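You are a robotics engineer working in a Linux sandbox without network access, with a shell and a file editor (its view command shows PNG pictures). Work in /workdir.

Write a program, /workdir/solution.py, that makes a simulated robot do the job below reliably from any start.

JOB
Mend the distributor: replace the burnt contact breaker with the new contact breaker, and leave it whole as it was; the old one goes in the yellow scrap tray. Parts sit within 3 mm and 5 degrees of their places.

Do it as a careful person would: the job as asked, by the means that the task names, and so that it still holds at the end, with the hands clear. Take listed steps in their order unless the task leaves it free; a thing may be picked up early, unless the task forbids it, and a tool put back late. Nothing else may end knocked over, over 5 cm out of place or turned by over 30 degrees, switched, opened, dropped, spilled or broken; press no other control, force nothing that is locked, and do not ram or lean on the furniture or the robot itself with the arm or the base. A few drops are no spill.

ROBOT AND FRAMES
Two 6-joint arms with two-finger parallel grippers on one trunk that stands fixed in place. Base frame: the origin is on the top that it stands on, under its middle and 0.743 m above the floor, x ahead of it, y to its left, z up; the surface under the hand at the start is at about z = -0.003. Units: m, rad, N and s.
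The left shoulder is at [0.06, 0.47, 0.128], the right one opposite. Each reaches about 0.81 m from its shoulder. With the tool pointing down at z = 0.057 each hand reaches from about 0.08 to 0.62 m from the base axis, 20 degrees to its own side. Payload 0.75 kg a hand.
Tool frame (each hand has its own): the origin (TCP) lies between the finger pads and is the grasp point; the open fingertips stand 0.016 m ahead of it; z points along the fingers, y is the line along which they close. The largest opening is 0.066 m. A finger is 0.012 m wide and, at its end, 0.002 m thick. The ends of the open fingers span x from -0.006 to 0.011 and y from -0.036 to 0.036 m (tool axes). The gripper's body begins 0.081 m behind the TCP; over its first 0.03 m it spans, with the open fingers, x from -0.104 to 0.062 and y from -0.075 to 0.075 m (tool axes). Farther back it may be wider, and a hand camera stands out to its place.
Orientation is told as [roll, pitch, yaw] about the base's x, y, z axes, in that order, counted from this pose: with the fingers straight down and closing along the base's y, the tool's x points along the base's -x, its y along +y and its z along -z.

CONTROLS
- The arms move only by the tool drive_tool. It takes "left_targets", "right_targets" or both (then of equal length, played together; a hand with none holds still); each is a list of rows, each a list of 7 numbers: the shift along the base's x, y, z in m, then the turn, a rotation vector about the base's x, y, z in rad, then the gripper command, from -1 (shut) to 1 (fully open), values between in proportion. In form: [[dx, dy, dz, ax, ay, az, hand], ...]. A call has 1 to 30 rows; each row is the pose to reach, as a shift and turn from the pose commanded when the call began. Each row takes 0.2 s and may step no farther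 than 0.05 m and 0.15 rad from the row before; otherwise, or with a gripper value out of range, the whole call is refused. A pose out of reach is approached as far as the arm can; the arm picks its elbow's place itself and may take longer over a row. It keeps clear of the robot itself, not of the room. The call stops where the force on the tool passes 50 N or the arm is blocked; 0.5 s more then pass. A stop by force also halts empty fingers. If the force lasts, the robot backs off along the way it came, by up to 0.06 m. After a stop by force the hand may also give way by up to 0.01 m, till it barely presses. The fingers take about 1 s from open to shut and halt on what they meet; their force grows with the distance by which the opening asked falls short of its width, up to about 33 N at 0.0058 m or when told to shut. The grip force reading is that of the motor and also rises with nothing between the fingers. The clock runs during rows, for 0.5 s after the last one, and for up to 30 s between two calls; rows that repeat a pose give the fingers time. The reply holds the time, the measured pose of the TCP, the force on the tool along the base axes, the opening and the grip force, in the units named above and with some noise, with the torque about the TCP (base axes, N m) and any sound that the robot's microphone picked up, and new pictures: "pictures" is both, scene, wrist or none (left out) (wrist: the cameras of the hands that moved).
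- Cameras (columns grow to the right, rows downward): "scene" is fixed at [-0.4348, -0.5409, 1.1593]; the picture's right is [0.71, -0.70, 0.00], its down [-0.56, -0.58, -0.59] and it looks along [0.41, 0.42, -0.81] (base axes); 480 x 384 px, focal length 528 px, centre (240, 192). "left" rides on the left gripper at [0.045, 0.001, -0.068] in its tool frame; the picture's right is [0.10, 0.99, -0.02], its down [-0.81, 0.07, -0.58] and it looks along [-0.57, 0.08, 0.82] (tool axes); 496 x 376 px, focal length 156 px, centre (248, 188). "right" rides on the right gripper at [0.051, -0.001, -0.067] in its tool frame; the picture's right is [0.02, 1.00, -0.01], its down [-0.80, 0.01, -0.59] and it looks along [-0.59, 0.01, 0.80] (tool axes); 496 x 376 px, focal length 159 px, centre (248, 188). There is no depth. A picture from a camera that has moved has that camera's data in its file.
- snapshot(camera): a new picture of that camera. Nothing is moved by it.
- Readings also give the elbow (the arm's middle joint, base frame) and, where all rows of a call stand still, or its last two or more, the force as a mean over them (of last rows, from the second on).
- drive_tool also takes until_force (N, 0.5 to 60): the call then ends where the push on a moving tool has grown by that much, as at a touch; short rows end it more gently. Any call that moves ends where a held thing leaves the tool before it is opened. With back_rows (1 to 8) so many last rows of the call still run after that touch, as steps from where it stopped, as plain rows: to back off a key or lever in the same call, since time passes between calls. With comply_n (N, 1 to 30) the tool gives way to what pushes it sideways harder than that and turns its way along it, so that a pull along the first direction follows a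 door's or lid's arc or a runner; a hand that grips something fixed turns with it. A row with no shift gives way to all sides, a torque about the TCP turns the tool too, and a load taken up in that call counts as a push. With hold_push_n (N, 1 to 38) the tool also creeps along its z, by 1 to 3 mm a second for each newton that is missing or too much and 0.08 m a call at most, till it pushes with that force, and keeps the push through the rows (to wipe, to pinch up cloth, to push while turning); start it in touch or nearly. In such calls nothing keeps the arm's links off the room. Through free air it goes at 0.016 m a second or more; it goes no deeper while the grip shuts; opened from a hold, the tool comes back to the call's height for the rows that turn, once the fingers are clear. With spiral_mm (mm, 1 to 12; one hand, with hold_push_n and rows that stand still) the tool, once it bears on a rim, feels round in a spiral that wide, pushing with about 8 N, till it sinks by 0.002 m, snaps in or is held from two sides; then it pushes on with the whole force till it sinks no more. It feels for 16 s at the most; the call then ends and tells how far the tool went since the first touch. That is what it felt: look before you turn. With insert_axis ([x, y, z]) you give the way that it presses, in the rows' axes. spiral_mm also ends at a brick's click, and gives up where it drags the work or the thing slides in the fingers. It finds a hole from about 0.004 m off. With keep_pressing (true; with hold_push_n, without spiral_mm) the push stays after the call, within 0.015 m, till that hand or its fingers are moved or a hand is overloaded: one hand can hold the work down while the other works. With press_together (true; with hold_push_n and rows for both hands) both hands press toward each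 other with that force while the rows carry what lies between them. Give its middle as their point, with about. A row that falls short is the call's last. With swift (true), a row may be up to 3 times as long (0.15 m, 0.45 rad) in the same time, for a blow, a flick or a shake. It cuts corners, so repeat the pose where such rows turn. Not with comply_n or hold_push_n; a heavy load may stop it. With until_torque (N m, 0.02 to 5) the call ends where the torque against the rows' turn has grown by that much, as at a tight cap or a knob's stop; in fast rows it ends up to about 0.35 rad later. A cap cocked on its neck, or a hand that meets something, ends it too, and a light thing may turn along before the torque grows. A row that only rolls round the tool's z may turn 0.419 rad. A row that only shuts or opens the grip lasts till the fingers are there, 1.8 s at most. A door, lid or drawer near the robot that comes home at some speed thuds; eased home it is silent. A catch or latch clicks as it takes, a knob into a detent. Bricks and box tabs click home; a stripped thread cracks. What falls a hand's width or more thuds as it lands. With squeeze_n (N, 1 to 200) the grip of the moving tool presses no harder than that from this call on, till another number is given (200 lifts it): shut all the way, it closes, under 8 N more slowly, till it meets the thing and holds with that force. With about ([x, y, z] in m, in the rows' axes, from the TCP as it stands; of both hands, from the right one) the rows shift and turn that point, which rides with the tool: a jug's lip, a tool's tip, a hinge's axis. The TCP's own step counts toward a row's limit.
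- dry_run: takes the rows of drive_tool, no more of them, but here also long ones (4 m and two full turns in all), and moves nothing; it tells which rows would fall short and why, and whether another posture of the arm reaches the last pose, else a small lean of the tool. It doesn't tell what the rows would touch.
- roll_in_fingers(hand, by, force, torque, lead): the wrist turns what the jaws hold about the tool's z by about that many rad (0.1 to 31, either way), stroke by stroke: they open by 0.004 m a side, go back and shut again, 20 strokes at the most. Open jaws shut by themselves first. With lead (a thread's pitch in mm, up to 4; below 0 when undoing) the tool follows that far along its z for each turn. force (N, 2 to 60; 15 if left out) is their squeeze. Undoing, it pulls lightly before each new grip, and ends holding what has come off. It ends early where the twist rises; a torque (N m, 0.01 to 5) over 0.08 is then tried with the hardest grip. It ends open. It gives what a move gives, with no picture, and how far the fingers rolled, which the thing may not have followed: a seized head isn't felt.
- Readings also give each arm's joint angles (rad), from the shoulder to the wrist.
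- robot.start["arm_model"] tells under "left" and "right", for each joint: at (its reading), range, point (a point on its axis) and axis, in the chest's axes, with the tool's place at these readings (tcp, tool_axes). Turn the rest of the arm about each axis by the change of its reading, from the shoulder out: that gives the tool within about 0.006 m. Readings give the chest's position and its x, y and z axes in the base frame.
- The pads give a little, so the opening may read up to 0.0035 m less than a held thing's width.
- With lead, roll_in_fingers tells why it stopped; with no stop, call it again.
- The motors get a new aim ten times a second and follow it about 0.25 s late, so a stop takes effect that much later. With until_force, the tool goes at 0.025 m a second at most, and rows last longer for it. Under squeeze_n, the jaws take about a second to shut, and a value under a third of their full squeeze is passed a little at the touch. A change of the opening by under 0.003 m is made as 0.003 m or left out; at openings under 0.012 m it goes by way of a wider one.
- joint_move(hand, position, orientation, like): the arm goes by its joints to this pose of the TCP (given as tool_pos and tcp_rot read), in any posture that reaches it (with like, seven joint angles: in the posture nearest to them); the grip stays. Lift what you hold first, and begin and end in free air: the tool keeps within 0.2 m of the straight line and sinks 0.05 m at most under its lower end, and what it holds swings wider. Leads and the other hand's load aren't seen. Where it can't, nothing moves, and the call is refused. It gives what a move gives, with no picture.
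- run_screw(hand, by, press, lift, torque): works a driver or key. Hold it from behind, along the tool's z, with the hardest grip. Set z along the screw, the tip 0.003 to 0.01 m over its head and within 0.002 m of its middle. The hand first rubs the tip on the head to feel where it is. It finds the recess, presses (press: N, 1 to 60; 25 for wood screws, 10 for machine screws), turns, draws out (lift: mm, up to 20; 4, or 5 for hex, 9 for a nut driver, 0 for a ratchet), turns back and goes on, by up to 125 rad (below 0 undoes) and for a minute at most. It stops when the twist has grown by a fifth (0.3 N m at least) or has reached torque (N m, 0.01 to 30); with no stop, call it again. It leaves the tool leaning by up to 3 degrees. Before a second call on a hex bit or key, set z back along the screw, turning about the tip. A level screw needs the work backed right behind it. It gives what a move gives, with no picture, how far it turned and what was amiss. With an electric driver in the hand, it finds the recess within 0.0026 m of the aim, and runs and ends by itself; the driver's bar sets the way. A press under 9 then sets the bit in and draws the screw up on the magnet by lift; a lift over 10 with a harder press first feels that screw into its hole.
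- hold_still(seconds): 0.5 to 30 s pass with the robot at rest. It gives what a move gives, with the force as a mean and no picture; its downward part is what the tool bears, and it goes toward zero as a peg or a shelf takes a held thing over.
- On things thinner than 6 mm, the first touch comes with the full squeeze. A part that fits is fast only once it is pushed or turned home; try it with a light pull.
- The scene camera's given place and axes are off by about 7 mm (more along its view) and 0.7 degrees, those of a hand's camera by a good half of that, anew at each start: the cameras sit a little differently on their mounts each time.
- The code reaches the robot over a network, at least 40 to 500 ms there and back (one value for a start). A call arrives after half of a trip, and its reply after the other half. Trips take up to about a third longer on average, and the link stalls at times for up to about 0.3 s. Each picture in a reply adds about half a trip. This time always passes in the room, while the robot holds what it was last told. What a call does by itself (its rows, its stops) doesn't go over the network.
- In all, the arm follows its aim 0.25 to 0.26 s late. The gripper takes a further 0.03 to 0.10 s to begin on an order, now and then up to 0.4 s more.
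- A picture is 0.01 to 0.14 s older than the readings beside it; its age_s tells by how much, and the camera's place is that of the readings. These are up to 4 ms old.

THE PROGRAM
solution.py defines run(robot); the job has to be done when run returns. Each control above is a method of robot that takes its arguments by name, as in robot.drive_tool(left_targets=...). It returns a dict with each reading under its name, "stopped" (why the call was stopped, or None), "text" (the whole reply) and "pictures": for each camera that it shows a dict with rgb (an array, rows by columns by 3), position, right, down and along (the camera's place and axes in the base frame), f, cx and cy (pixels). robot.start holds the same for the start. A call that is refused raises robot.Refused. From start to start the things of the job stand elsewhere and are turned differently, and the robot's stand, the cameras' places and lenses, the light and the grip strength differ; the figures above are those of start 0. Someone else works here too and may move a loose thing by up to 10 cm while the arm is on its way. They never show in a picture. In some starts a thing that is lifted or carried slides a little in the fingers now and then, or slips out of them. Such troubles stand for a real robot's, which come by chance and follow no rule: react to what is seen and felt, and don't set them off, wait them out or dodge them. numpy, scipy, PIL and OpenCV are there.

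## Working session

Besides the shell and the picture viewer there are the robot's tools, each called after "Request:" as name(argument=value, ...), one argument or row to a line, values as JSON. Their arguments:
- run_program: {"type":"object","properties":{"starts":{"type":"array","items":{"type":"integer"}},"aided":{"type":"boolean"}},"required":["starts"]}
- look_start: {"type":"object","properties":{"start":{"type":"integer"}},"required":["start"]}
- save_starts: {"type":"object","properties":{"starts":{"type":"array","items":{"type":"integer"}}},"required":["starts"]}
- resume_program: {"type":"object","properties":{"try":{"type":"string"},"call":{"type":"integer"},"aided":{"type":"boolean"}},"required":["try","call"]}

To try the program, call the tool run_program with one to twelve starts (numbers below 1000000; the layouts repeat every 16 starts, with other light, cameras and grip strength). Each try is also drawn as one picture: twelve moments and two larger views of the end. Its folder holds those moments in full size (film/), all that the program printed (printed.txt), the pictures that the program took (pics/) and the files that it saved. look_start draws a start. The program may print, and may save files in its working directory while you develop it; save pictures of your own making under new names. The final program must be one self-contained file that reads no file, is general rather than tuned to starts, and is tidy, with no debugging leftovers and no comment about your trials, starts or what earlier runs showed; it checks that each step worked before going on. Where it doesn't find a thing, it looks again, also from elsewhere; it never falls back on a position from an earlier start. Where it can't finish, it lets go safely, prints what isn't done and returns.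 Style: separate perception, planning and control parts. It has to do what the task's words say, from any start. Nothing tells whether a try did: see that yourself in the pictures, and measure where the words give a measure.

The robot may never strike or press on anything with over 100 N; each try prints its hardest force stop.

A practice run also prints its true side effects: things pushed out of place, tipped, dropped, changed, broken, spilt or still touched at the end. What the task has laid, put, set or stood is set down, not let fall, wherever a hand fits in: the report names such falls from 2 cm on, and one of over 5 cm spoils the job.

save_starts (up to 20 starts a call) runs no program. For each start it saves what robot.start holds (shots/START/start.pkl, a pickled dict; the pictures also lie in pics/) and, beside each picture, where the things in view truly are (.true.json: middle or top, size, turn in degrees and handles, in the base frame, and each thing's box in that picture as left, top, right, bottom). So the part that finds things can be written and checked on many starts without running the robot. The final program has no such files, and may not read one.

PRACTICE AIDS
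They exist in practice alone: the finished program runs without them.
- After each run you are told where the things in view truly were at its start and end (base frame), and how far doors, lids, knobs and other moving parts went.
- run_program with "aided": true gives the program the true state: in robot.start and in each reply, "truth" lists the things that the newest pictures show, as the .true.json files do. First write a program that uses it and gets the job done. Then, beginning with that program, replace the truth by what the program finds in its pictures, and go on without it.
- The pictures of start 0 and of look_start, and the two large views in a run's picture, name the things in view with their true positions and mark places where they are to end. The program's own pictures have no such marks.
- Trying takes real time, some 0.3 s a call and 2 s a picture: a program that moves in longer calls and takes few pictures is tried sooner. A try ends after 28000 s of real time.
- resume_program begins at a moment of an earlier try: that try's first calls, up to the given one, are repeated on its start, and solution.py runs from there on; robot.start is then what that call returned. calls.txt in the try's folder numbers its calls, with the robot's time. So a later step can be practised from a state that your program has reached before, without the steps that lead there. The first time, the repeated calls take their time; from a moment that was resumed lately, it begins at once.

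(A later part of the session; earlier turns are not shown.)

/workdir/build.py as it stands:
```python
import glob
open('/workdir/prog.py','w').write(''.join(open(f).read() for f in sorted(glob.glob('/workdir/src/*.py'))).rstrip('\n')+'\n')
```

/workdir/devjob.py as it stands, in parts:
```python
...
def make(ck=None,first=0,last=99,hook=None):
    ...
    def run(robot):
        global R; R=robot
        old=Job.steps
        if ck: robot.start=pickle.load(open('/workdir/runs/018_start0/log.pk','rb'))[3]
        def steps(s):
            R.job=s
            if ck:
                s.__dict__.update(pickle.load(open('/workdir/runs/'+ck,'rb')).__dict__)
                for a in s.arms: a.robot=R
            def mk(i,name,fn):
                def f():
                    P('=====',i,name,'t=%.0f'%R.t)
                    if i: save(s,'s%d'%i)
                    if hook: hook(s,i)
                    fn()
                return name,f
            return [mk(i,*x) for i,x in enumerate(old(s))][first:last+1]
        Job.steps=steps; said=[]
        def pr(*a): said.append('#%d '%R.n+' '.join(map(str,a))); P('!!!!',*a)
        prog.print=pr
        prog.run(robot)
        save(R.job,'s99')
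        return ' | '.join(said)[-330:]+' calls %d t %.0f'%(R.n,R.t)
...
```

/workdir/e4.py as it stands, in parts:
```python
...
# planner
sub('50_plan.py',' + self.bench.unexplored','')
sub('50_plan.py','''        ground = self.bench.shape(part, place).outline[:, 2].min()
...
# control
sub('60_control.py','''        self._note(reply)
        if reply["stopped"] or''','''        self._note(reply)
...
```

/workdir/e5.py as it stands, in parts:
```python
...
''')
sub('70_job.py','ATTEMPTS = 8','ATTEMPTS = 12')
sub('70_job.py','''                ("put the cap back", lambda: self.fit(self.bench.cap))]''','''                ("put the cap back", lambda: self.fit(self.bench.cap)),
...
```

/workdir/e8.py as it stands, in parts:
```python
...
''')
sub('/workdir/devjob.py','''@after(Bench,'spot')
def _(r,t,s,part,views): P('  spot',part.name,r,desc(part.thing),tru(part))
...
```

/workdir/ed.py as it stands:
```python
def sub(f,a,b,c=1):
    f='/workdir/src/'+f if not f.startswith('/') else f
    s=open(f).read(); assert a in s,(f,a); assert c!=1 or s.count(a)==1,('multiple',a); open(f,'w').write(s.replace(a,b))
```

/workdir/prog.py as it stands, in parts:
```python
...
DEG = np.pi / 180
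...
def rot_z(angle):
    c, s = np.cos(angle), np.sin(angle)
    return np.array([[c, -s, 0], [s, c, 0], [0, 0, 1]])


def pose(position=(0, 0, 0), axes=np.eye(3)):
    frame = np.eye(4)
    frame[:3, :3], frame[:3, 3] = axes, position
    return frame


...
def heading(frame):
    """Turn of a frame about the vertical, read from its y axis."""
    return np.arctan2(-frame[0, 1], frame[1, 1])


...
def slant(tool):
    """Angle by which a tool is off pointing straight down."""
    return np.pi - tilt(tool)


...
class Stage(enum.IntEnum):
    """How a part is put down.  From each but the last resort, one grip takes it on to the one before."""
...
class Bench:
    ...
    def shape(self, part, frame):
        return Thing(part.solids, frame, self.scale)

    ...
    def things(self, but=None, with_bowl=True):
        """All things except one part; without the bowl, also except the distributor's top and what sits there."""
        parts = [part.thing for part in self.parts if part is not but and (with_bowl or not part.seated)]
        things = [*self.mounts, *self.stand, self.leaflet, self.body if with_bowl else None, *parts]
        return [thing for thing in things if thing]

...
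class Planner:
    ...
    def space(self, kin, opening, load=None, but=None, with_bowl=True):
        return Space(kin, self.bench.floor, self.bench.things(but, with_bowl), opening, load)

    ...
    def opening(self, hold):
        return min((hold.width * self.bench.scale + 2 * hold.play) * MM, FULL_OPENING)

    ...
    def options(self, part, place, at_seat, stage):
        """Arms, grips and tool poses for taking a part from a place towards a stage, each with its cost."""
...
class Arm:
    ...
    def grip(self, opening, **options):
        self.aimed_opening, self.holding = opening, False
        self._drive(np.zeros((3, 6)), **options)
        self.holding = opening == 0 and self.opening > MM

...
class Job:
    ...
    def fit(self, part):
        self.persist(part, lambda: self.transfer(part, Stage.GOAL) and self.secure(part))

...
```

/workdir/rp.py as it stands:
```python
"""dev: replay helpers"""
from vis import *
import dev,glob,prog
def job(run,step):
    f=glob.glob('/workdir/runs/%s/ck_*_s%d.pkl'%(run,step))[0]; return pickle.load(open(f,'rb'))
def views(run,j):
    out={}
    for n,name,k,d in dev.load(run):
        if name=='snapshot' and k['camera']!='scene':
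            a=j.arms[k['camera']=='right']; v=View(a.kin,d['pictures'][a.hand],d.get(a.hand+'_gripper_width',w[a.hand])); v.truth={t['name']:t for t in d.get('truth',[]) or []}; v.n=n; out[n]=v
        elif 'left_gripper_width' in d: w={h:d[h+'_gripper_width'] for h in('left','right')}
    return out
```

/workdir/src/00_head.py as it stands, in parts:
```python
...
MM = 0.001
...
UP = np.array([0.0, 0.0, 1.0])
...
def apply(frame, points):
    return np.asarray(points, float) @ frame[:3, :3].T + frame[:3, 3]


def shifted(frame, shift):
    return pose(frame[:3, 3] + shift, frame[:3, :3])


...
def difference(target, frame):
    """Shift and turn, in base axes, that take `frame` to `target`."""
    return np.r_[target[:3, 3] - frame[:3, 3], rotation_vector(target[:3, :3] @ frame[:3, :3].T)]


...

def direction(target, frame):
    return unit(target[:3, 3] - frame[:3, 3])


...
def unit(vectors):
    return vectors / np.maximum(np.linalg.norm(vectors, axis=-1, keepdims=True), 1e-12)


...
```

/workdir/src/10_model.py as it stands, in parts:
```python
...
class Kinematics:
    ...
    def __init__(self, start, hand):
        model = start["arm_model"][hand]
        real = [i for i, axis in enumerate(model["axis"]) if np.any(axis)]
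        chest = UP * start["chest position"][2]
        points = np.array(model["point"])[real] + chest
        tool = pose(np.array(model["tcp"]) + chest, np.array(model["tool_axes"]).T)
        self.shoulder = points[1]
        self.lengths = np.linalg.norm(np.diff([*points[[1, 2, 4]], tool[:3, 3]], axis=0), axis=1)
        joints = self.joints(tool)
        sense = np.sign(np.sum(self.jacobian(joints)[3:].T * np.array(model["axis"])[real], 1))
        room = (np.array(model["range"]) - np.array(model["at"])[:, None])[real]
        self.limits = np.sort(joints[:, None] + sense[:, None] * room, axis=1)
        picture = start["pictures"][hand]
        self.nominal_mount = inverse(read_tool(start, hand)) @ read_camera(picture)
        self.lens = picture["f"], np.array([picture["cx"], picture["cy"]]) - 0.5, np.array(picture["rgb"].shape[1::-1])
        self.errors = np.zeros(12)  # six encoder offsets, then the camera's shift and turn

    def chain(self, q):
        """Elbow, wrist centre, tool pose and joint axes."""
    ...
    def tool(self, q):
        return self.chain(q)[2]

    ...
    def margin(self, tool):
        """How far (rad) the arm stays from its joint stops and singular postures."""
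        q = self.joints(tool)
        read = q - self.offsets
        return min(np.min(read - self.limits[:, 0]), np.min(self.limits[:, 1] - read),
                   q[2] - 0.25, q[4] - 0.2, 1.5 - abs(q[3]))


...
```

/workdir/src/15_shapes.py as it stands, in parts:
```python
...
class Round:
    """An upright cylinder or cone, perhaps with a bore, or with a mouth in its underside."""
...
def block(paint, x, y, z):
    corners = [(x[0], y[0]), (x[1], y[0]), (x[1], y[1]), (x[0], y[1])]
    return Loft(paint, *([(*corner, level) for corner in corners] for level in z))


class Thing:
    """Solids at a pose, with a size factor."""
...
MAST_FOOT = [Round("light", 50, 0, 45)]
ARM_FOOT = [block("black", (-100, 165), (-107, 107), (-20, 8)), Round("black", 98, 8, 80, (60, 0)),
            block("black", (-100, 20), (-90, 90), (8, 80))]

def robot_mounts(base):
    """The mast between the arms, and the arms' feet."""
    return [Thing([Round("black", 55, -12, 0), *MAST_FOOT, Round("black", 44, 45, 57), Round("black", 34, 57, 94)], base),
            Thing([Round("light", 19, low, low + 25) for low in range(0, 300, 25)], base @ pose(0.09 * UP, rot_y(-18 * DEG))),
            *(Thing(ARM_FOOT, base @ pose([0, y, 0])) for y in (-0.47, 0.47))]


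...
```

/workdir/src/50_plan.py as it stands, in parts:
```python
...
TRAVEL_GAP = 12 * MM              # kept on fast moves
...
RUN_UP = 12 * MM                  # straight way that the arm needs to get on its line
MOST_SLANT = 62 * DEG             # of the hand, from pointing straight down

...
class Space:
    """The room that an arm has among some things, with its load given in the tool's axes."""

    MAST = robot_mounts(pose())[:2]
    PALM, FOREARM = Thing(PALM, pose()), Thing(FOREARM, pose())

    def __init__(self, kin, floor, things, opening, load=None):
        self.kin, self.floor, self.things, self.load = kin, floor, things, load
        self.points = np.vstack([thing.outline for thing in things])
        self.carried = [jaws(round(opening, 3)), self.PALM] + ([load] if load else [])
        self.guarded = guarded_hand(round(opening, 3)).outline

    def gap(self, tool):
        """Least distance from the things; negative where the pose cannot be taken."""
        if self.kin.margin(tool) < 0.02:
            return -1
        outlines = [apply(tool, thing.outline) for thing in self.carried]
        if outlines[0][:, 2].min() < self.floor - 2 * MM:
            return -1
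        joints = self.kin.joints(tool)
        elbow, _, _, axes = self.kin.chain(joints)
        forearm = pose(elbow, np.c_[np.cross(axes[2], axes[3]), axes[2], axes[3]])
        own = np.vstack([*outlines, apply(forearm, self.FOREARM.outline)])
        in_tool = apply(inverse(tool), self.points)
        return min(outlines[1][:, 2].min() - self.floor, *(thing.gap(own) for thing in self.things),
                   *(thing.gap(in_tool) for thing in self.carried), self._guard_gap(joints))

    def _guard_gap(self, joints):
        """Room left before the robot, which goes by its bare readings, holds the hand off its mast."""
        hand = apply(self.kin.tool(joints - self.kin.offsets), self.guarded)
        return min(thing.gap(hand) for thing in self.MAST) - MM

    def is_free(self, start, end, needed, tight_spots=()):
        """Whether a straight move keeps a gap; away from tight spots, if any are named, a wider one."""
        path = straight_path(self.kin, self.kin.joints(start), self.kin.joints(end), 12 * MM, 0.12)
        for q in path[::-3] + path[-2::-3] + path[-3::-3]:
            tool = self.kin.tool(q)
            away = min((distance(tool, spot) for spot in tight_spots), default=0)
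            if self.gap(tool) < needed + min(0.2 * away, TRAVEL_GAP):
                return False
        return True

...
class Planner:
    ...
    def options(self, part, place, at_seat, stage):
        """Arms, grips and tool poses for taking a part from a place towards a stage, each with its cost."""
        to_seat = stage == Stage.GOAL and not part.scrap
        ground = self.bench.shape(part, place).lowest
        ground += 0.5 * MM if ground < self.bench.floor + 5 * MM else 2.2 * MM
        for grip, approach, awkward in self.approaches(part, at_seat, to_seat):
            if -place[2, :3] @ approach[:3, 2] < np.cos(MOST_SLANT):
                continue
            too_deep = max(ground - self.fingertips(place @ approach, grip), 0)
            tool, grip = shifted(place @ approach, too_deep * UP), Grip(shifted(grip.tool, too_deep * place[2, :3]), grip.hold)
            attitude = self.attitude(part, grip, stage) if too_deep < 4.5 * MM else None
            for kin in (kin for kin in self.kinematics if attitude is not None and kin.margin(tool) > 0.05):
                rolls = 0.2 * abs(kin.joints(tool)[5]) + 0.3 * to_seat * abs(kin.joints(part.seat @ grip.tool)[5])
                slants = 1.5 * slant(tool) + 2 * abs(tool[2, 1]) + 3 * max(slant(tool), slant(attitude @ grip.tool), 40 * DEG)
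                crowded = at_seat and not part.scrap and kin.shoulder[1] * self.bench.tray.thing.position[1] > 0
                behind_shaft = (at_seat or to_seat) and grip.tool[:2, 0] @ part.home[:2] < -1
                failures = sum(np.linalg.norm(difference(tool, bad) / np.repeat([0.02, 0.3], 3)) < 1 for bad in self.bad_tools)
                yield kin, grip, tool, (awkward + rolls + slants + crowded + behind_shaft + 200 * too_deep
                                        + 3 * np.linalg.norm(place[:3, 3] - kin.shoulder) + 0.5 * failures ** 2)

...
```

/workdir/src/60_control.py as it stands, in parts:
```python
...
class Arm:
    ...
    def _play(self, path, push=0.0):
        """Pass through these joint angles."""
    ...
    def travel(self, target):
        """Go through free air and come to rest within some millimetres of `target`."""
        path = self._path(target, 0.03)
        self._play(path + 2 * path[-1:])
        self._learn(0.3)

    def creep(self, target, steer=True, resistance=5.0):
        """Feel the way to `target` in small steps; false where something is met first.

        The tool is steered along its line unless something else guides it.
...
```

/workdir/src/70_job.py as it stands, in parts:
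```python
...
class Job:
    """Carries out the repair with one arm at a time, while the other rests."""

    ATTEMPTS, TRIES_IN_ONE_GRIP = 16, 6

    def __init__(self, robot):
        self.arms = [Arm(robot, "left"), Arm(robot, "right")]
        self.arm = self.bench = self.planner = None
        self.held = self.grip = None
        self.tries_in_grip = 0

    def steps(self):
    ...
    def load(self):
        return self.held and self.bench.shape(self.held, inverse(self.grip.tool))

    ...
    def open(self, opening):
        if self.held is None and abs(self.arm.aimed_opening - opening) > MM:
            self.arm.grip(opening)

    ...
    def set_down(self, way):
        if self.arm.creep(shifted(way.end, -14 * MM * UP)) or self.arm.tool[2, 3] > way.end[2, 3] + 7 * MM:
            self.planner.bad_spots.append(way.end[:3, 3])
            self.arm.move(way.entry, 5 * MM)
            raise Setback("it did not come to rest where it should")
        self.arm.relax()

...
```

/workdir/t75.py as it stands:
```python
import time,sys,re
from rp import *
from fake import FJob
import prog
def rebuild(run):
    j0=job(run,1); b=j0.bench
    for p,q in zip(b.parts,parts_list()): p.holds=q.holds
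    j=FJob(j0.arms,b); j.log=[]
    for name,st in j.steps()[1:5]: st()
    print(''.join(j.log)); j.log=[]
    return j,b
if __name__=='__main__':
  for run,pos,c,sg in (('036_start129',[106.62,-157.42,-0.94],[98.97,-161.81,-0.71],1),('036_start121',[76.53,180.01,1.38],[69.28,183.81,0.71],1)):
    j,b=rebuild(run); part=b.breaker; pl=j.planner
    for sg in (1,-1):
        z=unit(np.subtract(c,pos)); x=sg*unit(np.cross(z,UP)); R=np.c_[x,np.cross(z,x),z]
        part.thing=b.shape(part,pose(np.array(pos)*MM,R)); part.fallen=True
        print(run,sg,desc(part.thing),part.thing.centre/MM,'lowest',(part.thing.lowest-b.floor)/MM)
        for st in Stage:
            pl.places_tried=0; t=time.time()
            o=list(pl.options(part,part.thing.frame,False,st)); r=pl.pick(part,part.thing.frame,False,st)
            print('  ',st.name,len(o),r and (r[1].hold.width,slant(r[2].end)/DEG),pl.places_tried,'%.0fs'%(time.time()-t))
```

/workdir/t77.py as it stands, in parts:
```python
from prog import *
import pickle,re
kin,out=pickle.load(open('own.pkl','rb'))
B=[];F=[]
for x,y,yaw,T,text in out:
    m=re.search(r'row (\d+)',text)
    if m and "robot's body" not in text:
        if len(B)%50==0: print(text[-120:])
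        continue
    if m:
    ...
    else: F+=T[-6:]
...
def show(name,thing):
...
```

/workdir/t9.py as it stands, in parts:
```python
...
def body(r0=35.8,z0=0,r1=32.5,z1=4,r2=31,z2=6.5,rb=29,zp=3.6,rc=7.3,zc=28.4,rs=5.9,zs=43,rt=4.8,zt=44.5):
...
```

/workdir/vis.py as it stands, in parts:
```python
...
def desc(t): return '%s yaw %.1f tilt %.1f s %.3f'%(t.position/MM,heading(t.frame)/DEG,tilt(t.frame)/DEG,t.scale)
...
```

```bash
cd /workdir && cat >> t77.py <<'E'
print()
for w,r,p in ((100,107,8),(100,107,18),(110,107,18),(104,108,18)):
  gb=show('new',Thing([block("black", (-100, 165), (-107, 107), (-20, p)), Round("black", r, 8, 90, (60, 0)), block("black", (-100, 20), (-w, w), (8, 90))],pose([0,.47,0])))
  for i in np.argsort(-gb)[:4]: print(B[i][:3,3].round(3),round(heading(B[i])/DEG),gb[i].round())
E
python t77.py | tail -20; cat src/15_shapes.py | sed -n '1,235p'
```

```text
new blocked gap pct [-33. -17.  -4.  -0.  13.] free [-30. -12.   1.] missed 9 lost 169
[0.1  0.32 0.01] 90 13.0
[0.18 0.36 0.01] 120 8.0
[ 0.22  0.36 -0.  ] -120 3.0
[0.14 0.36 0.09] -30 2.0
new blocked gap pct [-33. -17.  -4.  -0.  13.] free [-30. -12.   1.] missed 9 lost 173
[0.1  0.32 0.01] 90 13.0
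[0.18 0.36 0.01] 120 6.0
[0.14 0.36 0.09] -30 2.0
[ 0.22  0.36 -0.  ] -120 1.0
new blocked gap pct [-40. -20.  -4.  -0.  13.] free [-36. -21.  -0.] missed 8 lost 213
[0.1  0.32 0.01] 90 13.0
[0.18 0.36 0.01] 120 6.0
[0.14 0.36 0.09] -30 2.0
[ 0.22  0.36 -0.  ] -120 1.0
new blocked gap pct [-36. -18.  -4.  -0.  12.] free [-33. -16.  -0.] missed 5 lost 196
[0.1  0.32 0.01] 90 12.0
[0.18 0.36 0.01] 120 6.0
[0.14 0.36 0.09] -30 1.0
[ 0.22  0.36 -0.  ] -120 1.0
# ======================================================================================
# Shapes of the parts and of the fingers, in millimetres
# ======================================================================================

EDGE_SPACING = 1.0
FAR = 45 * MM
SKIN = 0.15  # rays may graze a solid this deeply without being hidden by it


def line_samples(a, b):
    """Points along a straight edge, with its direction."""
    length = np.linalg.norm(b - a)
    samples = np.empty((int(length / EDGE_SPACING), 6))
    samples[:, :3] = a + np.outer((np.arange(len(samples)) + 0.5) / max(len(samples), 1), b - a)
    samples[:, 3:] = (b - a) / max(length, 1e-9)
    return samples


class Round:
    """An upright cylinder or cone, perhaps with a bore, or with a mouth in its underside."""

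    def __init__(self, paint, radius, low, high, at=(0, 0), top_radius=None, bore=0, mouth=0, covered=False):
        self.paint, self.low, self.high, self.bore, self.mouth = paint, low, high, bore, mouth or bore
        self.at = np.array(at, float)
        self.radii = radius, top_radius or radius
        self.flare = (self.radii[1] - radius) / (high - low)
        rims = [(self.radii[1], high), (bore, high)] * (not covered) + [(radius, low), (self.mouth, low)] * (high - low > 1)
        self.samples = np.vstack([self.rim(*rim) for rim in rims])

    def rim(self, radius, height):
        angle = np.linspace(0, 2 * np.pi, int(2 * np.pi * radius / EDGE_SPACING), endpoint=False)
        c, s = np.cos(angle), np.sin(angle)
        return np.c_[self.at + radius * np.c_[c, s], np.full(len(c), height), -s, c, 0 * c]

    def edges(self, eye):
        found = [self.samples]
        towards = eye[:2] - self.at
        cosine = (self.radii[0] + self.flare * (eye[2] - self.low)) / max(np.hypot(*towards), 1e-6)
        for side in (-1, 1) if abs(cosine) < 1 else ():
            angle = np.arctan2(towards[1], towards[0]) + side * np.arccos(cosine)
            out = np.array([np.cos(angle), np.sin(angle)])
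            found.append(line_samples(np.append(self.at + self.radii[0] * out, self.low),
                                      np.append(self.at + self.radii[1] * out, self.high)))
        return np.vstack(found)

    def _crossings(self, eye, rays, radius):
        start = eye[:2] - self.at
        a, b = np.sum(rays[:, :2] ** 2, 1) + 1e-12, rays[:, :2] @ start
        half = np.sqrt(np.maximum(b * b - a * (start @ start - radius ** 2), 0))
        return (-b - half) / a, (half - b) / a

    def entry(self, eye, rays):
        """Multiple of each ray at which it enters the solid; infinite where it misses."""
        near, far = self._crossings(eye, rays, min(self.radii) - SKIN)
        ends = (np.array([[self.low + SKIN], [self.high - SKIN]]) - eye[2]) / (rays[:, 2] + 1e-12)
        enter, leave = np.maximum(near, ends.min(0)), np.minimum(far, ends.max(0))
        if self.bore:
            near, far = self._crossings(eye, rays, self.bore + SKIN)
            enter = np.where((near < enter) & (enter < far), far, enter)
        return np.where((enter < leave) & (leave > 0), enter, np.inf)

    def distance(self, points):
        radius = np.hypot(*(points[:, :2] - self.at).T)
        out = (radius - np.interp(points[:, 2], (self.low, self.high), self.radii)) / np.hypot(1, self.flare)
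        out = np.maximum(out, self.bore - radius) if self.bore else out
        over = np.maximum(points[:, 2] - self.high, self.low - points[:, 2])
        return np.where((out > 0) & (over > 0), np.hypot(out, over), np.maximum(out, over))


class Loft:
    """A convex solid between two outlines with matching corners."""

    def __init__(self, paint, first, second):
        self.paint = paint
        first, second = np.array(first, float), np.array(second, float)
        self.planes = np.unique(ConvexHull(np.vstack([first, second])).equations.round(6), axis=0)
        pairs = [*zip(first, np.roll(first, 1, 0)), *zip(second, np.roll(second, 1, 0)), *zip(first, second)]
        self.samples = np.vstack([line_samples(a, b) for a, b in pairs])

    def edges(self, eye):
        return self.samples

    def entry(self, eye, rays):
        slope = rays @ self.planes[:, :3].T + 1e-12
        reach = -(self.planes[:, :3] @ eye + self.planes[:, 3] + SKIN) / slope
        enter = np.where(slope < 0, reach, -np.inf).max(1)
        leave = np.where(slope > 0, reach, np.inf).min(1)
        return np.where((enter < leave) & (leave > 0), enter, np.inf)

    def distance(self, points):
        return (self.planes[:, :3] @ points.T + self.planes[:, 3:]).max(0)


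def block(paint, x, y, z):
    corners = [(x[0], y[0]), (x[1], y[0]), (x[1], y[1]), (x[0], y[1])]
    return Loft(paint, *([(*corner, level) for corner in corners] for level in z))


class Thing:
    """Solids at a pose, with a size factor."""

    def __init__(self, solids, frame, scale=1.0):
        self.solids, self.frame, self.scale = solids, frame, scale

    @property
    def position(self):
        return self.frame[:3, 3]

    def at(self, frame):
        return Thing(self.solids, frame, self.scale)

    def to_world(self, points):
        return apply(self.frame, np.asarray(points, float) * self.scale * MM)

    def to_local(self, points):
        return apply(inverse(self.frame), points) / (self.scale * MM)

    def entries(self, eye, points):
        """For each solid, the share of the way from the eye to each point at which it is met."""
        eye = self.to_local(eye)
        rays = self.to_local(points) - eye
        return np.array([solid.entry(eye, rays) for solid in self.solids])

    def gap(self, points):
        """Distance to the nearest of the points, or FAR if it is more than that."""
        local = self.to_local(points)
        local = local[np.all((local > self.bounds[0] - FAR / MM) & (local < self.bounds[1] + FAR / MM), 1)]
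        if len(local) == 0:
            return FAR
        return min(FAR, *(solid.distance(local).min() * self.scale * MM for solid in self.solids))

    def outline(self):
        """Points along all edges, some millimetres apart."""
        return self.to_world(np.vstack([solid.samples[::3, :3] for solid in self.solids]))

    def bounds(self):
        """Lowest and highest coordinates, in the thing's own axes and units."""
        local = self.to_local(self.outline)
        return np.array([local.min(0), local.max(0)])

    def ball(self):
        """Centre and radius of a sphere round the thing."""
        centre = self.to_world(self.bounds.mean(0))
        return centre, np.linalg.norm(self.outline - centre, axis=1).max()

    @property
    def centre(self):
        return self.ball[0]

    @property
    def centroid(self):
        grid = np.array(list(itertools.product(*np.linspace(*self.bounds, 16).T)))
        return self.to_world(grid[np.min([solid.distance(grid) for solid in self.solids], 0) < 0].mean(0))

    @property
    def lowest(self):
        return self.outline[:, 2].min()

    def offset_from(self, other):
        """How far any of its points lies from that of the same thing at another pose."""
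        return np.linalg.norm(self.outline - other.outline, axis=1).max()

    def turned(self, turn, about=None):
        """The thing turned by a rotation vector about a point, by default its centre."""
        about = self.centre if about is None else about
        return self.at(pose(about, rotation(turn)) @ shifted(self.frame, -about))

    def visible_edges(self, view, others=()):
        """Points on the edges that this view shows, and the edges' directions."""
        samples = np.vstack([solid.edges(self.to_local(view.eye)) for solid in self.solids])
        points, directions = self.to_world(samples[:, :3]), samples[:, 3:] @ self.frame[:3, :3].T
        shown = view.sees(points, (self, *others))
        return points[shown], directions[shown]

    def visible_surface(self, view, others=(), across=30):
        """Points spread evenly over what this view shows of the thing, and their paints."""
        centre, radius = self.ball
        along = unit(centre - view.eye)
        right = unit(np.cross(view.camera[:3, 1], along))
        steps = np.linspace(-1.1, 1.1, across) * radius
        aims = (centre + steps[:, None, None] * right + steps[:, None] * np.cross(along, right)).reshape(-1, 3)
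        entries = self.entries(view.eye, aims)
        hit = np.isfinite(entries.min(0))
        points = view.eye + (aims[hit] - view.eye) * entries.min(0)[hit, None]
        paints = np.array([PAINTS.index(solid.paint) for solid in self.solids])[entries.argmin(0)[hit]]
        shown = view.sees(points, others)
        return points[shown], paints[shown]


def breaker(lever, frame, eye):
    """Two tubes and the web between them, with the spring on one side and the heel on the other."""
    return [Round(lever, 5.4, 0, 16.1, (-8, 0), bore=3.1), Round(frame, 4.4, 0, 15.6, (7.6, 0), bore=2, covered=True),
            Round(eye, 4.4, 15.6, 16.1, (7.6, 0), bore=2), block(frame, (-3.5, 4.5), (-4.2, 3.8), (0, 15.3)),
            block(lever, (-6, 6.6), (-5.8, -4.6), (3, 12.8)), block(lever, (-3, 0.4), (3, 5.8), (4.3, 11.5))]


PAINTS = ["red", "yellow", "black", "light", "steel"]
TOWERS = [((0, 0), 77.4)] + [((13.7 * a, 13.7 * b), 70.0) for a in (-1, 1) for b in (-1, 1)]
CAP = ([Round("red", 35.8, 0, 31.5, mouth=33.3), Round("red", 27.1, 31.5, 54.8)]
       + [Round("red", 5.9, 54.8, top - 0.8, at) for at, top in TOWERS]
       + [Round("yellow", 3.7, top - 0.8, top, at) for at, top in TOWERS])
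ROTOR = [Round("black", 10.8, 0, 17.9, covered=True), Round("black", 10.8, 17.9, 18.8, top_radius=10),
         block("black", (8, 18.1), (-4.4, 4.4), (10.4, 18.8)), block("yellow", (-2.7, 21.5), (-2.7, 2.7), (18.8, 19.7))]
SHIELD = [Round("light", 27.5, 0, 20.4, bore=25.3, covered=True), Round("light", 27.5, 20.4, 21.3, bore=8.7)]
BREAKER = breaker("red", "steel", "light")
BURNT = breaker("black", "black", "black")
BODY = [Round("light", 35.8, -6.2, -0.2), Round("light", 32.5, -0.2, 2.8), Round("light", 31.4, 6.6, 7, bore=28.6),
        Round("yellow", 28.6, 3.0, 3.4), Round("light", 7.3, 3.4, 28.2), Round("light", 5.5, 28.2, 39.1),
        Round("light", 5.5, 39.1, 40.5, top_radius=4.5)]
BODY_HEIGHT = 87.4  # from the bench up to the cap's seat
PEDESTAL = [Round("light", 34, -20, -6.2), block("red", (-23, 23), (-23, 23), (-82, -20))]
FOOT_PLATE = [block("red", (-53, 53), (-42, 42), (-BODY_HEIGHT, -80))]
VACUUM_CAN = [Round("light", 6, 30, 48), Round("light", 6, 47, 53, top_radius=20.5), Round("light", 20.5, 53, 58),
              Round("light", 20.5, 58, 69, top_radius=4), Round("light", 2.5, 69, 81)]
TRAY_HEIGHT, TRAY_FLOOR, TRAY_WALL = 25, 4, 5


def stand_under(cap):
    """Foot plate, pedestal and vacuum can of the distributor on which this cap sits."""
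    can = cap.frame @ pose(-23 * cap.scale * MM * UP, rot_y(-np.pi / 2))
    return [Thing(solids, frame, cap.scale)
            for solids, frame in ((FOOT_PLATE, cap.frame), (PEDESTAL, cap.frame), (VACUUM_CAN, can))]


def tray(length, width):
    x, y, z = np.array([-length, length]) / 2, np.array([-width, width]) / 2, (0, TRAY_HEIGHT)
    return ([block("yellow", x, y, (-1, 0))]
            + [block("yellow", (end, end - np.sign(end) * TRAY_WALL), y, z) for end in x]
            + [block("yellow", x, (end, end - np.sign(end) * TRAY_WALL), z) for end in y])


MAST_FOOT = [Round("light", 50, 0, 45)]
```

```bash
cd /workdir && python - <<'E'
from ed import sub
sub('15_shapes.py','''ARM_FOOT = [block("black", (-100, 165), (-107, 107), (-20, 8)), Round("black", 98, 8, 80, (60, 0)),
            block("black", (-100, 20), (-90, 90), (8, 80))]''','''ARM_FOOT = [block("black", (-100, 165), (-107, 107), (-20, 15)), block("black", (-100, 20), (-95, 95), (15, 90)),
            Round("black", 106, 15, 90, (60, 0)), Round("black", 55, 90, 165, (60, 0))]''')
sub('10_model.py','''then the camera's shift and turn
''','''then the camera's shift and turn
        self.barred = []            # tool poses at which a fast move has been stopped
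''')
sub('50_plan.py','MAST = robot_mounts(pose())[:2]','MOUNTS = robot_mounts(pose())')
sub('50_plan.py','''        if self.kin.margin(tool) < 0.02:
            return -1
        outlines = [apply(tool, thing.outline) for thing in self.carried]
        if outlines[0][:, 2].min() < self.floor - 2 * MM:
            return -1
''','''        if self.kin.margin(tool) < 0.02 or self.height(tool) < -FLOOR_ERROR - MM:
            return -1
        outlines = [apply(tool, thing.outline) for thing in self.carried]
''')
sub('50_plan.py','''                   *(thing.gap(in_tool) for thing in self.carried), self._guard_gap(joints))

    def _guard_gap(self, joints):
        """Room left before the robot, which goes by its bare readings, holds the hand off its mast."""
        hand = apply(self.kin.tool(joints - self.kin.offsets), self.guarded)
        return min(thing.gap(hand) for thing in self.MAST) - MM
''','''                   *(thing.gap(in_tool) for thing in self.carried), self._guard_gap(joints),
                   *(0.4 * apart(tool, barred) for barred in self.kin.barred))

    def height(self, tool):
        """Height of the lowest point of the hand and its load over the bench."""
        return min((thing.outline @ tool[2, :3]).min() for thing in self.carried) + tool[2, 3] - self.floor

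    def _guard_gap(self, joints):
        """Room left before the robot, which goes by its bare readings, holds the hand off its own body."""
        hand = apply(self.kin.tool(joints - self.kin.offsets), self.guarded)
        return min(thing.gap(hand) for thing in self.MOUNTS) - MM
''')
sub('50_plan.py','''12 * MM, 0.12)
        for q in''','''12 * MM, 0.12)
        least_height = min(self.height(start), self.height(end), TRAVEL_GAP) - 2 * MM
        for q in''')
sub('50_plan.py','''            if self.gap(tool) < needed + min''','''            if self.height(tool) < least_height or self.gap(tool) < needed + min''')
sub('50_plan.py','''MOST_SLANT = 62''','''FLOOR_ERROR = 6 * MM              # by which the bench may seem lower in one place than in another
MOST_SLANT = 62''')
sub('50_plan.py','''sum(np.linalg.norm(difference(tool, bad) / np.repeat([0.02, 0.3], 3)) < 1 for bad in self.bad_tools)''','''sum(apart(tool, bad) < 0.02 for bad in self.bad_tools)''')
sub('00_head.py','''def direction(target, frame):
    return unit(target[:3, 3] - frame[:3, 3])
''','''def apart(target, frame):
    """Distance between two poses of a hand, counting their turn as well."""
    return np.linalg.norm(difference(target, frame) * np.repeat([1, 0.07], 3))
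''')
sub('60_control.py','''        self._play(path + 2 * path[-1:])
''','''        try:
            self._play(path + 2 * path[-1:])
        except CutShort:
            self.kin.barred.append(self.tool)
            raise
''')
sub('70_job.py','''        if self.arm.creep(shifted(way.end, -14 * MM * UP)) or self.arm.tool[2, 3] > way.end[2, 3] + 7 * MM:
''','''        highest = way.end[2, 3] + (7 if self.tries_in_grip == 1 else 15) * MM
        if self.arm.creep(shifted(way.end, -14 * MM * UP)) or self.arm.tool[2, 3] > highest:
''')
sub('70_job.py','ATTEMPTS, TRIES_IN_ONE_GRIP = 16, 6','ATTEMPTS, TRIES_IN_ONE_GRIP = 24, 6')
sub('/workdir/devjob.py','R=None\n','R=None\ndef direction(a,b): return unit(a[:3,3]-b[:3,3])\n')
sub('/workdir/devjob.py',"pickle.load(open('/workdir/runs/018_start0/log.pk','rb'))[3]","pickle.load(open('/workdir/shots/0/start.pkl','rb'))")
sub('/workdir/devjob.py',"                for a in s.arms: a.robot=R\n            def mk","                for a in s.arms: a.robot=R; a.kin.__dict__.setdefault('barred',[])\n            def mk")
E
ls shots/0; grep -n "^from\|^import" vis.py; echo "Kinematics.barred=[]" >> vis.py; python build.py; ./lg 036_start124 0 2000 f | grep 'fallen' | tail -2 | cut -c1-200;  ./lg 036_start128 0 2000 f | grep 'fallen' | tail -2 | cut -c1-200
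```

```text
pics
start.pkl
1:from prog import *
2:import pickle
4:from tile import tile
#417   fallen burnt breaker 4 views [ 73.68 -11.01  -2.79] yaw -128.8 tilt 87.2 c [72.87 -2.69 -2.41] score 1.66 cpu 51
#427   fallen burnt breaker 4 views [72.39  5.67 -4.70] yaw 62.2 tilt 84.7 c [73.15 -2.64 -4.01] score 1.67 cpu 50
#519   fallen new breaker 4 views [54.18 51.18 -3.52] yaw -99.4 tilt 0.0 c [54.29 51.87  4.60] score 2.00 cpu 52
#535   fallen new breaker 4 views [54.17 50.96 -3.25] yaw -99.8 tilt 0.0 c [54.29 51.64  4.86] score 1.96 cpu 51
```

```bash
cd /workdir && cat > t76.py <<'E'
from t75 import *
import collections
def lying(pos,c,sg):
    z=unit(np.subtract(c,pos)); x=sg*unit(np.cross(z,UP)); return pose(np.array(pos)*MM,np.c_[x,np.cross(z,x),z])
for run,fr in (('036_start121',lying([76.53,180.01,1.38],[69.28,183.81,0.71],-1)),('036_start124',lying([72.39,5.67,-4.70],[73.15,-2.64,-4.01],1)),('036_start128',pose(np.array([54.17,50.96,-3.25])*MM,rot_z(-99.8*DEG)))):
    j,b=rebuild(run); part=b.breaker; pl=j.planner
    part.thing=b.shape(part,fr); part.fallen=True; place=part.thing.frame
    print('mast',b.mounts[0].position/MM,'body',desc(b.body),[round(t.gap(part.thing.outline)/MM) for t in b.things(part)])
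    t=time.time()
    try: j.fit(part)
    except StepFailed as e:
        print(e)
        G=[(pl.space(kin,pl.opening(grip.hold),None,part).gap(tool)/MM,grip.hold.width,slant(tool)/DEG,heading(tool)/DEG) for kin,grip,tool,cost in pl.options(part,place,False,Stage.ANYHOW)]
        print(np.array(sorted(G)[-5:]))
    print(''.join(j.log),time.time()-t)
E
python t76.py
```

```text
cap[l w54 l0 r-3 h16]>1(194,288 l0 r-9 h0) rot[l w22 l0 r-3 h0]>1(146,212 l0 r3 h0) dus[l w55 l0 r-3 h0]>1(57,267 l0 r14 h0) bur[r w25 l0 r90 h16]>0(62,-124 l0 r-0 h0) 
mast [1.95 1.37 1.58] body [112.75  74.42  85.92] yaw -94.3 tilt 0.0 s 1.018 [45, 45, 45, 45, 37, 45, 43, 45, 45, 45, 45, 43, 45, 45]
new[l w25 l44 r31 h0]>1(52,181 l50 r-156 h0) new[l w25 l10 r47 h0]>0(103,75 l10 r-71 h16)  5.626414775848389
cap[l w54 l0 r0 h16]>1(102,282 l0 r13 h0) rot[l w22 l0 r0 h0]>1(129,182 l0 r-17 h0) dus[l w55 l0 r0 h0]>1(18,222 l0 r-9 h0) bur[r w25 l0 r85 h8]>0(83,-182 l0 r-5 h0) 
mast [ 4.90 -2.13 -1.20] body [87.25 64.13 82.21] yaw -86.4 tilt 0.0 s 1.034 [1, 45, 45, 45, 2, 33, 45, 45, 45, 45, 45, 45, 45, 45]
no hand gets at the new breaker
[[ -4.82  25.40  26.00 -54.86]
 [ -4.68  25.40  35.97 125.14]
 [ -4.57  25.40  45.95 125.14]
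 [ -3.82  25.40  45.95 -54.86]
 [ -3.60  25.40  35.97 -54.86]]
 7.5431108474731445
cap[l w54 l0 r6 h16]>1(123,287 l0 r-11 h0) rot[l w22 l0 r6 h0]>1(144,192 l0 r-13 h0) dus[l w55 l0 r6 h0]>1(28,252 l0 r-8 h0) bur[r w25 l0 r85 h8]>0(144,-216 l0 r12 h0) 
mast [-6.27 -0.01  0.19] body [107.92  65.09  83.78] yaw -89.3 tilt 0.0 s 1.008 [14, 45, 45, 45, 5, 24, 45, 45, 45, 45, 45, 45, 45, 45]
new[l w11 l36 r139 h0]>1(43,169 l20 r46 h0) new[l w25 l10 r137 h0]>0(99,65 l10 r-77 h16)  27.345088005065918
```

```bash
cd /workdir && (python fake.py 32 33 34 35 36 37 38 39 > a.txt 2>&1 & python fake.py 40 41 42 43 44 45 46 47 > b.txt 2>&1; wait); cat a.txt b.txt | cut -c1-60; grep -c FAILED a.txt b.txt; grep -h "trying again\|!!" a.txt b.txt | head; cat src/20_calib.py
```

```text
32 22s fast 10.8 m in 109, slow 1.16 cap[l w54 l0 r6 h16]>1(
33 19s fast 10.3 m in 115, slow 1.15 cap[l w54 l0 r-2 h16]>1
    !! views 2
34 27s fast 10.3 m in 113, slow 1.17 cap[l w54 l0 r7 h16]>1(
35 19s fast 11.5 m in 121, slow 1.10 cap[l w54 l0 r7 h0]>1(1
36 27s fast 11.3 m in 118, slow 1.32 cap[l w54 l0 r-7 h0]>1(
37 22s fast 11.5 m in 126, slow 1.21 cap[l w54 l0 r6 h16]>1(
38 38s fast 12.2 m in 133, slow 1.29 cap[l w54 l0 r-4 h16]>1
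39 22s fast 11.7 m in 127, slow 1.12 cap[l w54 l0 r6 h0]>1(1
40 22s fast 10.5 m in 114, slow 1.16 cap[l w54 l0 r-5 h16]>1
41 23s fast 10.5 m in 120, slow 1.19 cap[l w54 l0 r-3 h16]>1
42 19s fast 10.8 m in 120, slow 1.13 cap[l w54 l0 r7 h16]>1(
43 20s fast 10.0 m in 117, slow 1.16 cap[l w54 l0 r-7 h16]>1
45 22s fast 10.5 m in 123, slow 1.19 cap[l w54 l0 r1 h16]>1(
46 21s fast 11.4 m in 122, slow 1.14 cap[l w54 l0 r-4 h16]>1
47 20s fast 10.6 m in 116, slow 1.16 cap[l w54 l0 r-1 h16]>1
44 32s fast 12.3 m in 135, slow 1.29 cap[l w54 l0 r0 h16]>1(
a.txt:0
b.txt:0
    !! views 2
# ======================================================================================
# Perception: pictures and self-calibration
# ======================================================================================

class Camera:
    """A hand's camera at certain joint readings; what the hand holds is given in the tool's axes."""

    def __init__(self, kin, read_joints, opening, load=None):
        self.kin, self.read_joints, self.opening, self.load = kin, read_joints, opening, load
        self.focal, self.centre, self.size = kin.lens
        self.locate()

    def locate(self):
        """Take the camera's and the tool's pose from the present calibration."""
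        self.camera = self.kin.camera(self.read_joints)
        self.tool = self.kin.tool(self.read_joints + self.kin.offsets)
        self.eye = self.camera[:3, 3]
        self.hand = [thing.at(self.tool @ thing.frame) for thing in (fingers(self.opening), self.load) if thing]

    def project(self, points):
        local = (np.asarray(points) - self.eye) @ self.camera[:3, :3]
        return local[..., :2] / np.maximum(local[..., 2:], 1e-3) * self.focal + self.centre

    def contains(self, points, border=4):
        pixels = self.project(points)
        ahead = (np.asarray(points) - self.eye) @ self.camera[:3, 2] > 0.01
        return ahead & np.all((pixels > border) & (pixels < self.size - 1 - border), -1)

    def sees(self, points, things):
        """Which points lie in the picture and behind none of the things."""
        shown = self.contains(points)
        for thing in things:
            centre, radius = thing.ball
            rays = points - self.eye
            share = np.clip(rays @ (centre - self.eye) / np.sum(rays ** 2, 1), 0, 1)
            near = shown & (np.linalg.norm(self.eye + share[:, None] * rays - centre, axis=1) < radius)
            if near.any():
                shown[near] = thing.entries(self.eye, points[near]).min(0) > 1
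        return shown


class View(Camera):
    """A picture of a hand's camera."""

    def __init__(self, kin, picture, opening, load=None):
        super().__init__(kin, kin.joints(read_camera(picture) @ inverse(kin.nominal_mount)), opening, load)
        self.rgb = np.ascontiguousarray(picture["rgb"], dtype=np.uint8)

    def mask(self, things):
        """Pixels in which these things show."""
        mask = np.zeros(self.rgb.shape[:2], np.uint8)
        for thing in things:
            for solid in thing.solids:
                points = thing.to_world(solid.samples[:, :3])
                points = points[(points - self.eye) @ self.camera[:3, 2] > 0.005]
                if len(points):
                    cv2.fillConvexPoly(mask, cv2.convexHull(np.int32(self.project(points).round())), 1)
        return mask > 0

    def sample(self, image, points, shifts):
        """Values of an image of this view where the points show, a row for each shift of them."""
        local, moved = np.float32((points - self.eye) @ self.camera[:3, :3]), np.float32(shifts @ self.camera[:3, :3])
        x, y, z = local.T[:, None] + moved.T[..., None]
        zoom, (column, row) = np.float32(self.focal) / np.maximum(z, 1e-3), np.float32(self.centre)
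        return cv2.remap(image, x * zoom + column, y * zoom + row, cv2.INTER_LINEAR, borderMode=cv2.BORDER_REPLICATE)

    def colours(self, pixels):
        """Interpolated colours at an array of rows by columns of pixel positions."""
        pixels = pixels.astype(np.float32)
        return cv2.remap(self.smooth, pixels[..., 0], pixels[..., 1], cv2.INTER_CUBIC,
                         borderMode=cv2.BORDER_REPLICATE)

    @property
    @functools.lru_cache(8)
    def smooth(self):
        return cv2.GaussianBlur(self.rgb.astype(np.float32), (0, 0), 0.6)

    def hand_mask(self):
        return self.mask(self.hand)

    @property
    @functools.lru_cache(8)
    def edge_field(self):
        """Products xx, xy and yy of the unit normals of the picture's clear edges."""
        dx, dy = (cv2.Sobel(self.smooth, -1, *order, scale=1 / 8) for order in ((1, 0), (0, 1)))
        field = np.stack([(dx * dx).sum(2), (dx * dy).sum(2), (dy * dy).sum(2)], -1)
        power = field[..., 0] + field[..., 2]
        return cv2.GaussianBlur(field / (ndimage.maximum_filter(power, 5) + FAINT_EDGE ** 2)[..., None], (0, 0), 0.5)


class Calibrator:
    """Bundle adjustment of encoder offsets and camera mounts on natural features."""

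    PRIOR = np.r_[np.array([0.7, 0.7, 0.7, 2.5, 2.5, 2.5]) * DEG, [4 * MM] * 3, [0.4 * DEG] * 3]
    JITTER = np.r_[[0.15 * MM] * 3, [0.02 * DEG] * 3]
    PIXEL_NOISE = 0.3

    def __init__(self, kinematics):
        self.kinematics = list(kinematics)
        self.sift = cv2.SIFT_create(nfeatures=900, contrastThreshold=0.012, enable_precise_upscale=True)
        self.views, self.features, self.links = [], [], []
        self.cloud = np.zeros((0, 3))

    def add(self, view):
        """Match a new picture against all earlier ones."""
        grey = cv2.cvtColor(view.rgb, cv2.COLOR_RGB2GRAY)
        keys, descriptors = self.sift.detectAndCompute(grey, np.uint8(~ndimage.binary_dilation(view.hand_mask, iterations=12)))
        if len(keys) < 20:
            return
        spots = (np.array([key.pt for key in keys]) - view.centre) / view.focal
        descriptors = np.sqrt(descriptors / descriptors.sum(1, keepdims=True))
        for index, (old_spots, old_descriptors) in enumerate(self.features):
            new, old = self._match(descriptors, old_descriptors)
            if len(new) < 18:
                continue
            _, good = cv2.findEssentialMat(spots[new], old_spots[old], np.eye(3),
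                                           cv2.RANSAC, 0.99, 0.8 / view.focal, 200)
            if good is not None and good.sum() >= 16:
                good = good.ravel() > 0
                self.links += [((len(self.views), a), (index, b)) for a, b in zip(new[good], old[good])]
        self.views.append(view)
        self.features.append((spots, descriptors))

    @staticmethod
    def _match(first, second):
        likeness = first @ second.T
        rows, best = np.arange(len(first)), likeness.argmax(1)
        runner_up, winner = np.partition(likeness, -2, axis=1)[:, -2:].T
        clear = (likeness.argmax(0)[best] == rows) & (1 - winner < 0.6 * (1 - runner_up))
        return rows[clear], best[clear]

    def _tracks(self):
        """View index, point index and image position of every observation."""
        parent = {}

        def root(node):
            while parent.setdefault(node, node) != node:
                parent[node] = parent[parent[node]]
                node = parent[node]
            return node

        for a, b in self.links:
            parent[root(a)] = root(b)
        groups = {}
        for node in list(parent):
            groups.setdefault(root(node), []).append(node)
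        tracks = [g for g in groups.values() if len(g) >= 3 and len({v for v, _ in g}) == len(g)]
        if len(tracks) < 40:
            raise StepFailed("too few features to calibrate the arms")
        rows = np.array([(v, n, *self.features[v][0][k]) for n, g in enumerate(tracks) for v, k in g])
        return rows[:, 0].astype(int), rows[:, 1].astype(int), rows[:, 2:]

    @staticmethod
    def _triangulate(cameras, point, spots):
        rays = unit(np.einsum("nij,nj->ni", cameras[:, :3, :3], np.c_[spots, np.ones(len(spots))]))
        eyes = cameras[:, :3, 3]
        across = np.eye(3) - rays[:, :, None] * rays[:, None]
        a, b = np.zeros((point.max() + 1, 3, 3)), np.zeros((point.max() + 1, 3))
        np.add.at(a, point, across + 1e-4 * np.eye(3))
        np.add.at(b, point, np.einsum("nij,nj->ni", across, eyes) + 1e-4 * (eyes + rays))
        return np.linalg.solve(a, b[..., None])[..., 0]

    def _reduced_system(self, cameras, cloud, view, point, spots, softness):
        """Normal equations for the camera poses, with the points eliminated."""
        focal = np.array([v.focal for v in self.views])[view]
        axes, sight = cameras[view, :3, :3], cloud[point] - cameras[view, :3, 3]
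        local = np.einsum("nji,nj->ni", axes, sight)
        depth = np.maximum(local[:, 2:], 0.01)
        residual = (local[:, :2] / depth - spots) * focal[:, None]
        miss = np.linalg.norm(residual, axis=1)
        weight = (local[:, 2] > 0.02) / np.hypot(1, miss / softness) / self.PIXEL_NOISE
        lens = np.concatenate([np.eye(2) / depth[:, None], (-local[:, :2] / depth ** 2)[..., None]], 2)
        by_point = lens @ axes.transpose(0, 2, 1) * (focal * weight)[:, None, None]
        by_camera = np.concatenate([-by_point, by_point @ cross_matrices(sight)], 2)
        residual = residual * weight[:, None]
        n_views, n_points = len(cameras), len(cloud)
        cc, pp = np.zeros((n_views, 6, 6)), np.tile(10 * np.eye(3), (n_points, 1, 1))
        c_pull, p_pull = np.zeros((n_views, 6)), np.zeros((n_points, 3))
        np.add.at(cc, view, by_camera.transpose(0, 2, 1) @ by_camera)
        np.add.at(pp, point, by_point.transpose(0, 2, 1) @ by_point)
        np.add.at(c_pull, view, np.einsum("nij,ni->nj", by_camera, residual))
        np.add.at(p_pull, point, np.einsum("nij,ni->nj", by_point, residual))
        cp = np.zeros((n_views, 6, n_points, 3))
        cp[view, :, point, :] = by_camera.transpose(0, 2, 1) @ by_point
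        cp, pp_inverse = cp.reshape(-1, n_points, 3), np.linalg.inv(pp)
        gain = np.einsum("anj,njk->ank", cp, pp_inverse).reshape(6 * n_views, -1)
        cp = cp.reshape(6 * n_views, -1)

        def point_step(camera_step):
            return -np.einsum("nij,nj->ni", pp_inverse, p_pull + (camera_step @ cp).reshape(-1, 3))

        spread = np.sqrt(np.trace(pp_inverse, axis1=1, axis2=2))
        return block_diag(*cc) - gain @ cp.T, c_pull.ravel() - gain @ p_pull.ravel(), point_step, miss, spread

    def _sensitivity(self):
        """Change of every camera pose with the arms' errors and with its own reading noise."""
        by_errors = np.zeros((len(self.views), 6, len(self.kinematics), 12))
        for n, view in enumerate(self.views):
            for k, nudge in enumerate(1e-5 * np.eye(12)):
                nudged = view.kin.camera(view.read_joints, view.kin.errors + nudge)
                by_errors[n, :, self.kinematics.index(view.kin), k] = difference(nudged, view.camera) / 1e-5
        return np.hstack([by_errors.reshape(6 * len(self.views), -1), np.eye(6 * len(self.views))])

    def solve(self):
        """Update the arms' calibration and the cloud of well-measured points."""
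        view, point, spots = self._tracks()
        jitter = np.zeros((len(self.views), 6))
        stiffness = np.r_[np.tile(self.PRIOR, len(self.kinematics)), np.tile(self.JITTER, len(self.views))] ** -2
        for round_, softness in enumerate([12, 10, 8, 6, 4, 3, 2, 1.5, 1, 1, 0.7, 0.5, 0.5, 0.5, 0.5, 0.5]):
            cameras = np.array([displaced(v.camera, j) for v, j in zip(self.views, jitter)])
            if round_ in (0, 2, 4, 6, 9):
                cloud = self._triangulate(cameras[view], point, spots)
                chain = self._sensitivity()
            hessian, pull, point_step, miss, spread = self._reduced_system(
                cameras, cloud, view, point, spots, softness)
            state = np.r_[np.ravel([kin.errors for kin in self.kinematics]), jitter.ravel()]
            step = -np.linalg.solve(chain.T @ hessian @ chain + np.diag(stiffness),
                                    chain.T @ pull + stiffness * state)
            cloud = cloud + point_step(chain @ step)
            for n, kin in enumerate(self.kinematics):
                kin.errors = kin.errors + step[12 * n:12 * n + 12]
            jitter += step[12 * len(self.kinematics):].reshape(-1, 6)
            for v in self.views:
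                v.locate()
        if np.median(miss) > 0.8:
            raise StepFailed("the calibration of the arms does not fit the pictures")
        share = np.bincount(point, miss < 1.0) / np.bincount(point)
        self.cloud = cloud[(spread < 4 * MM) & (share > 0.75)]
```

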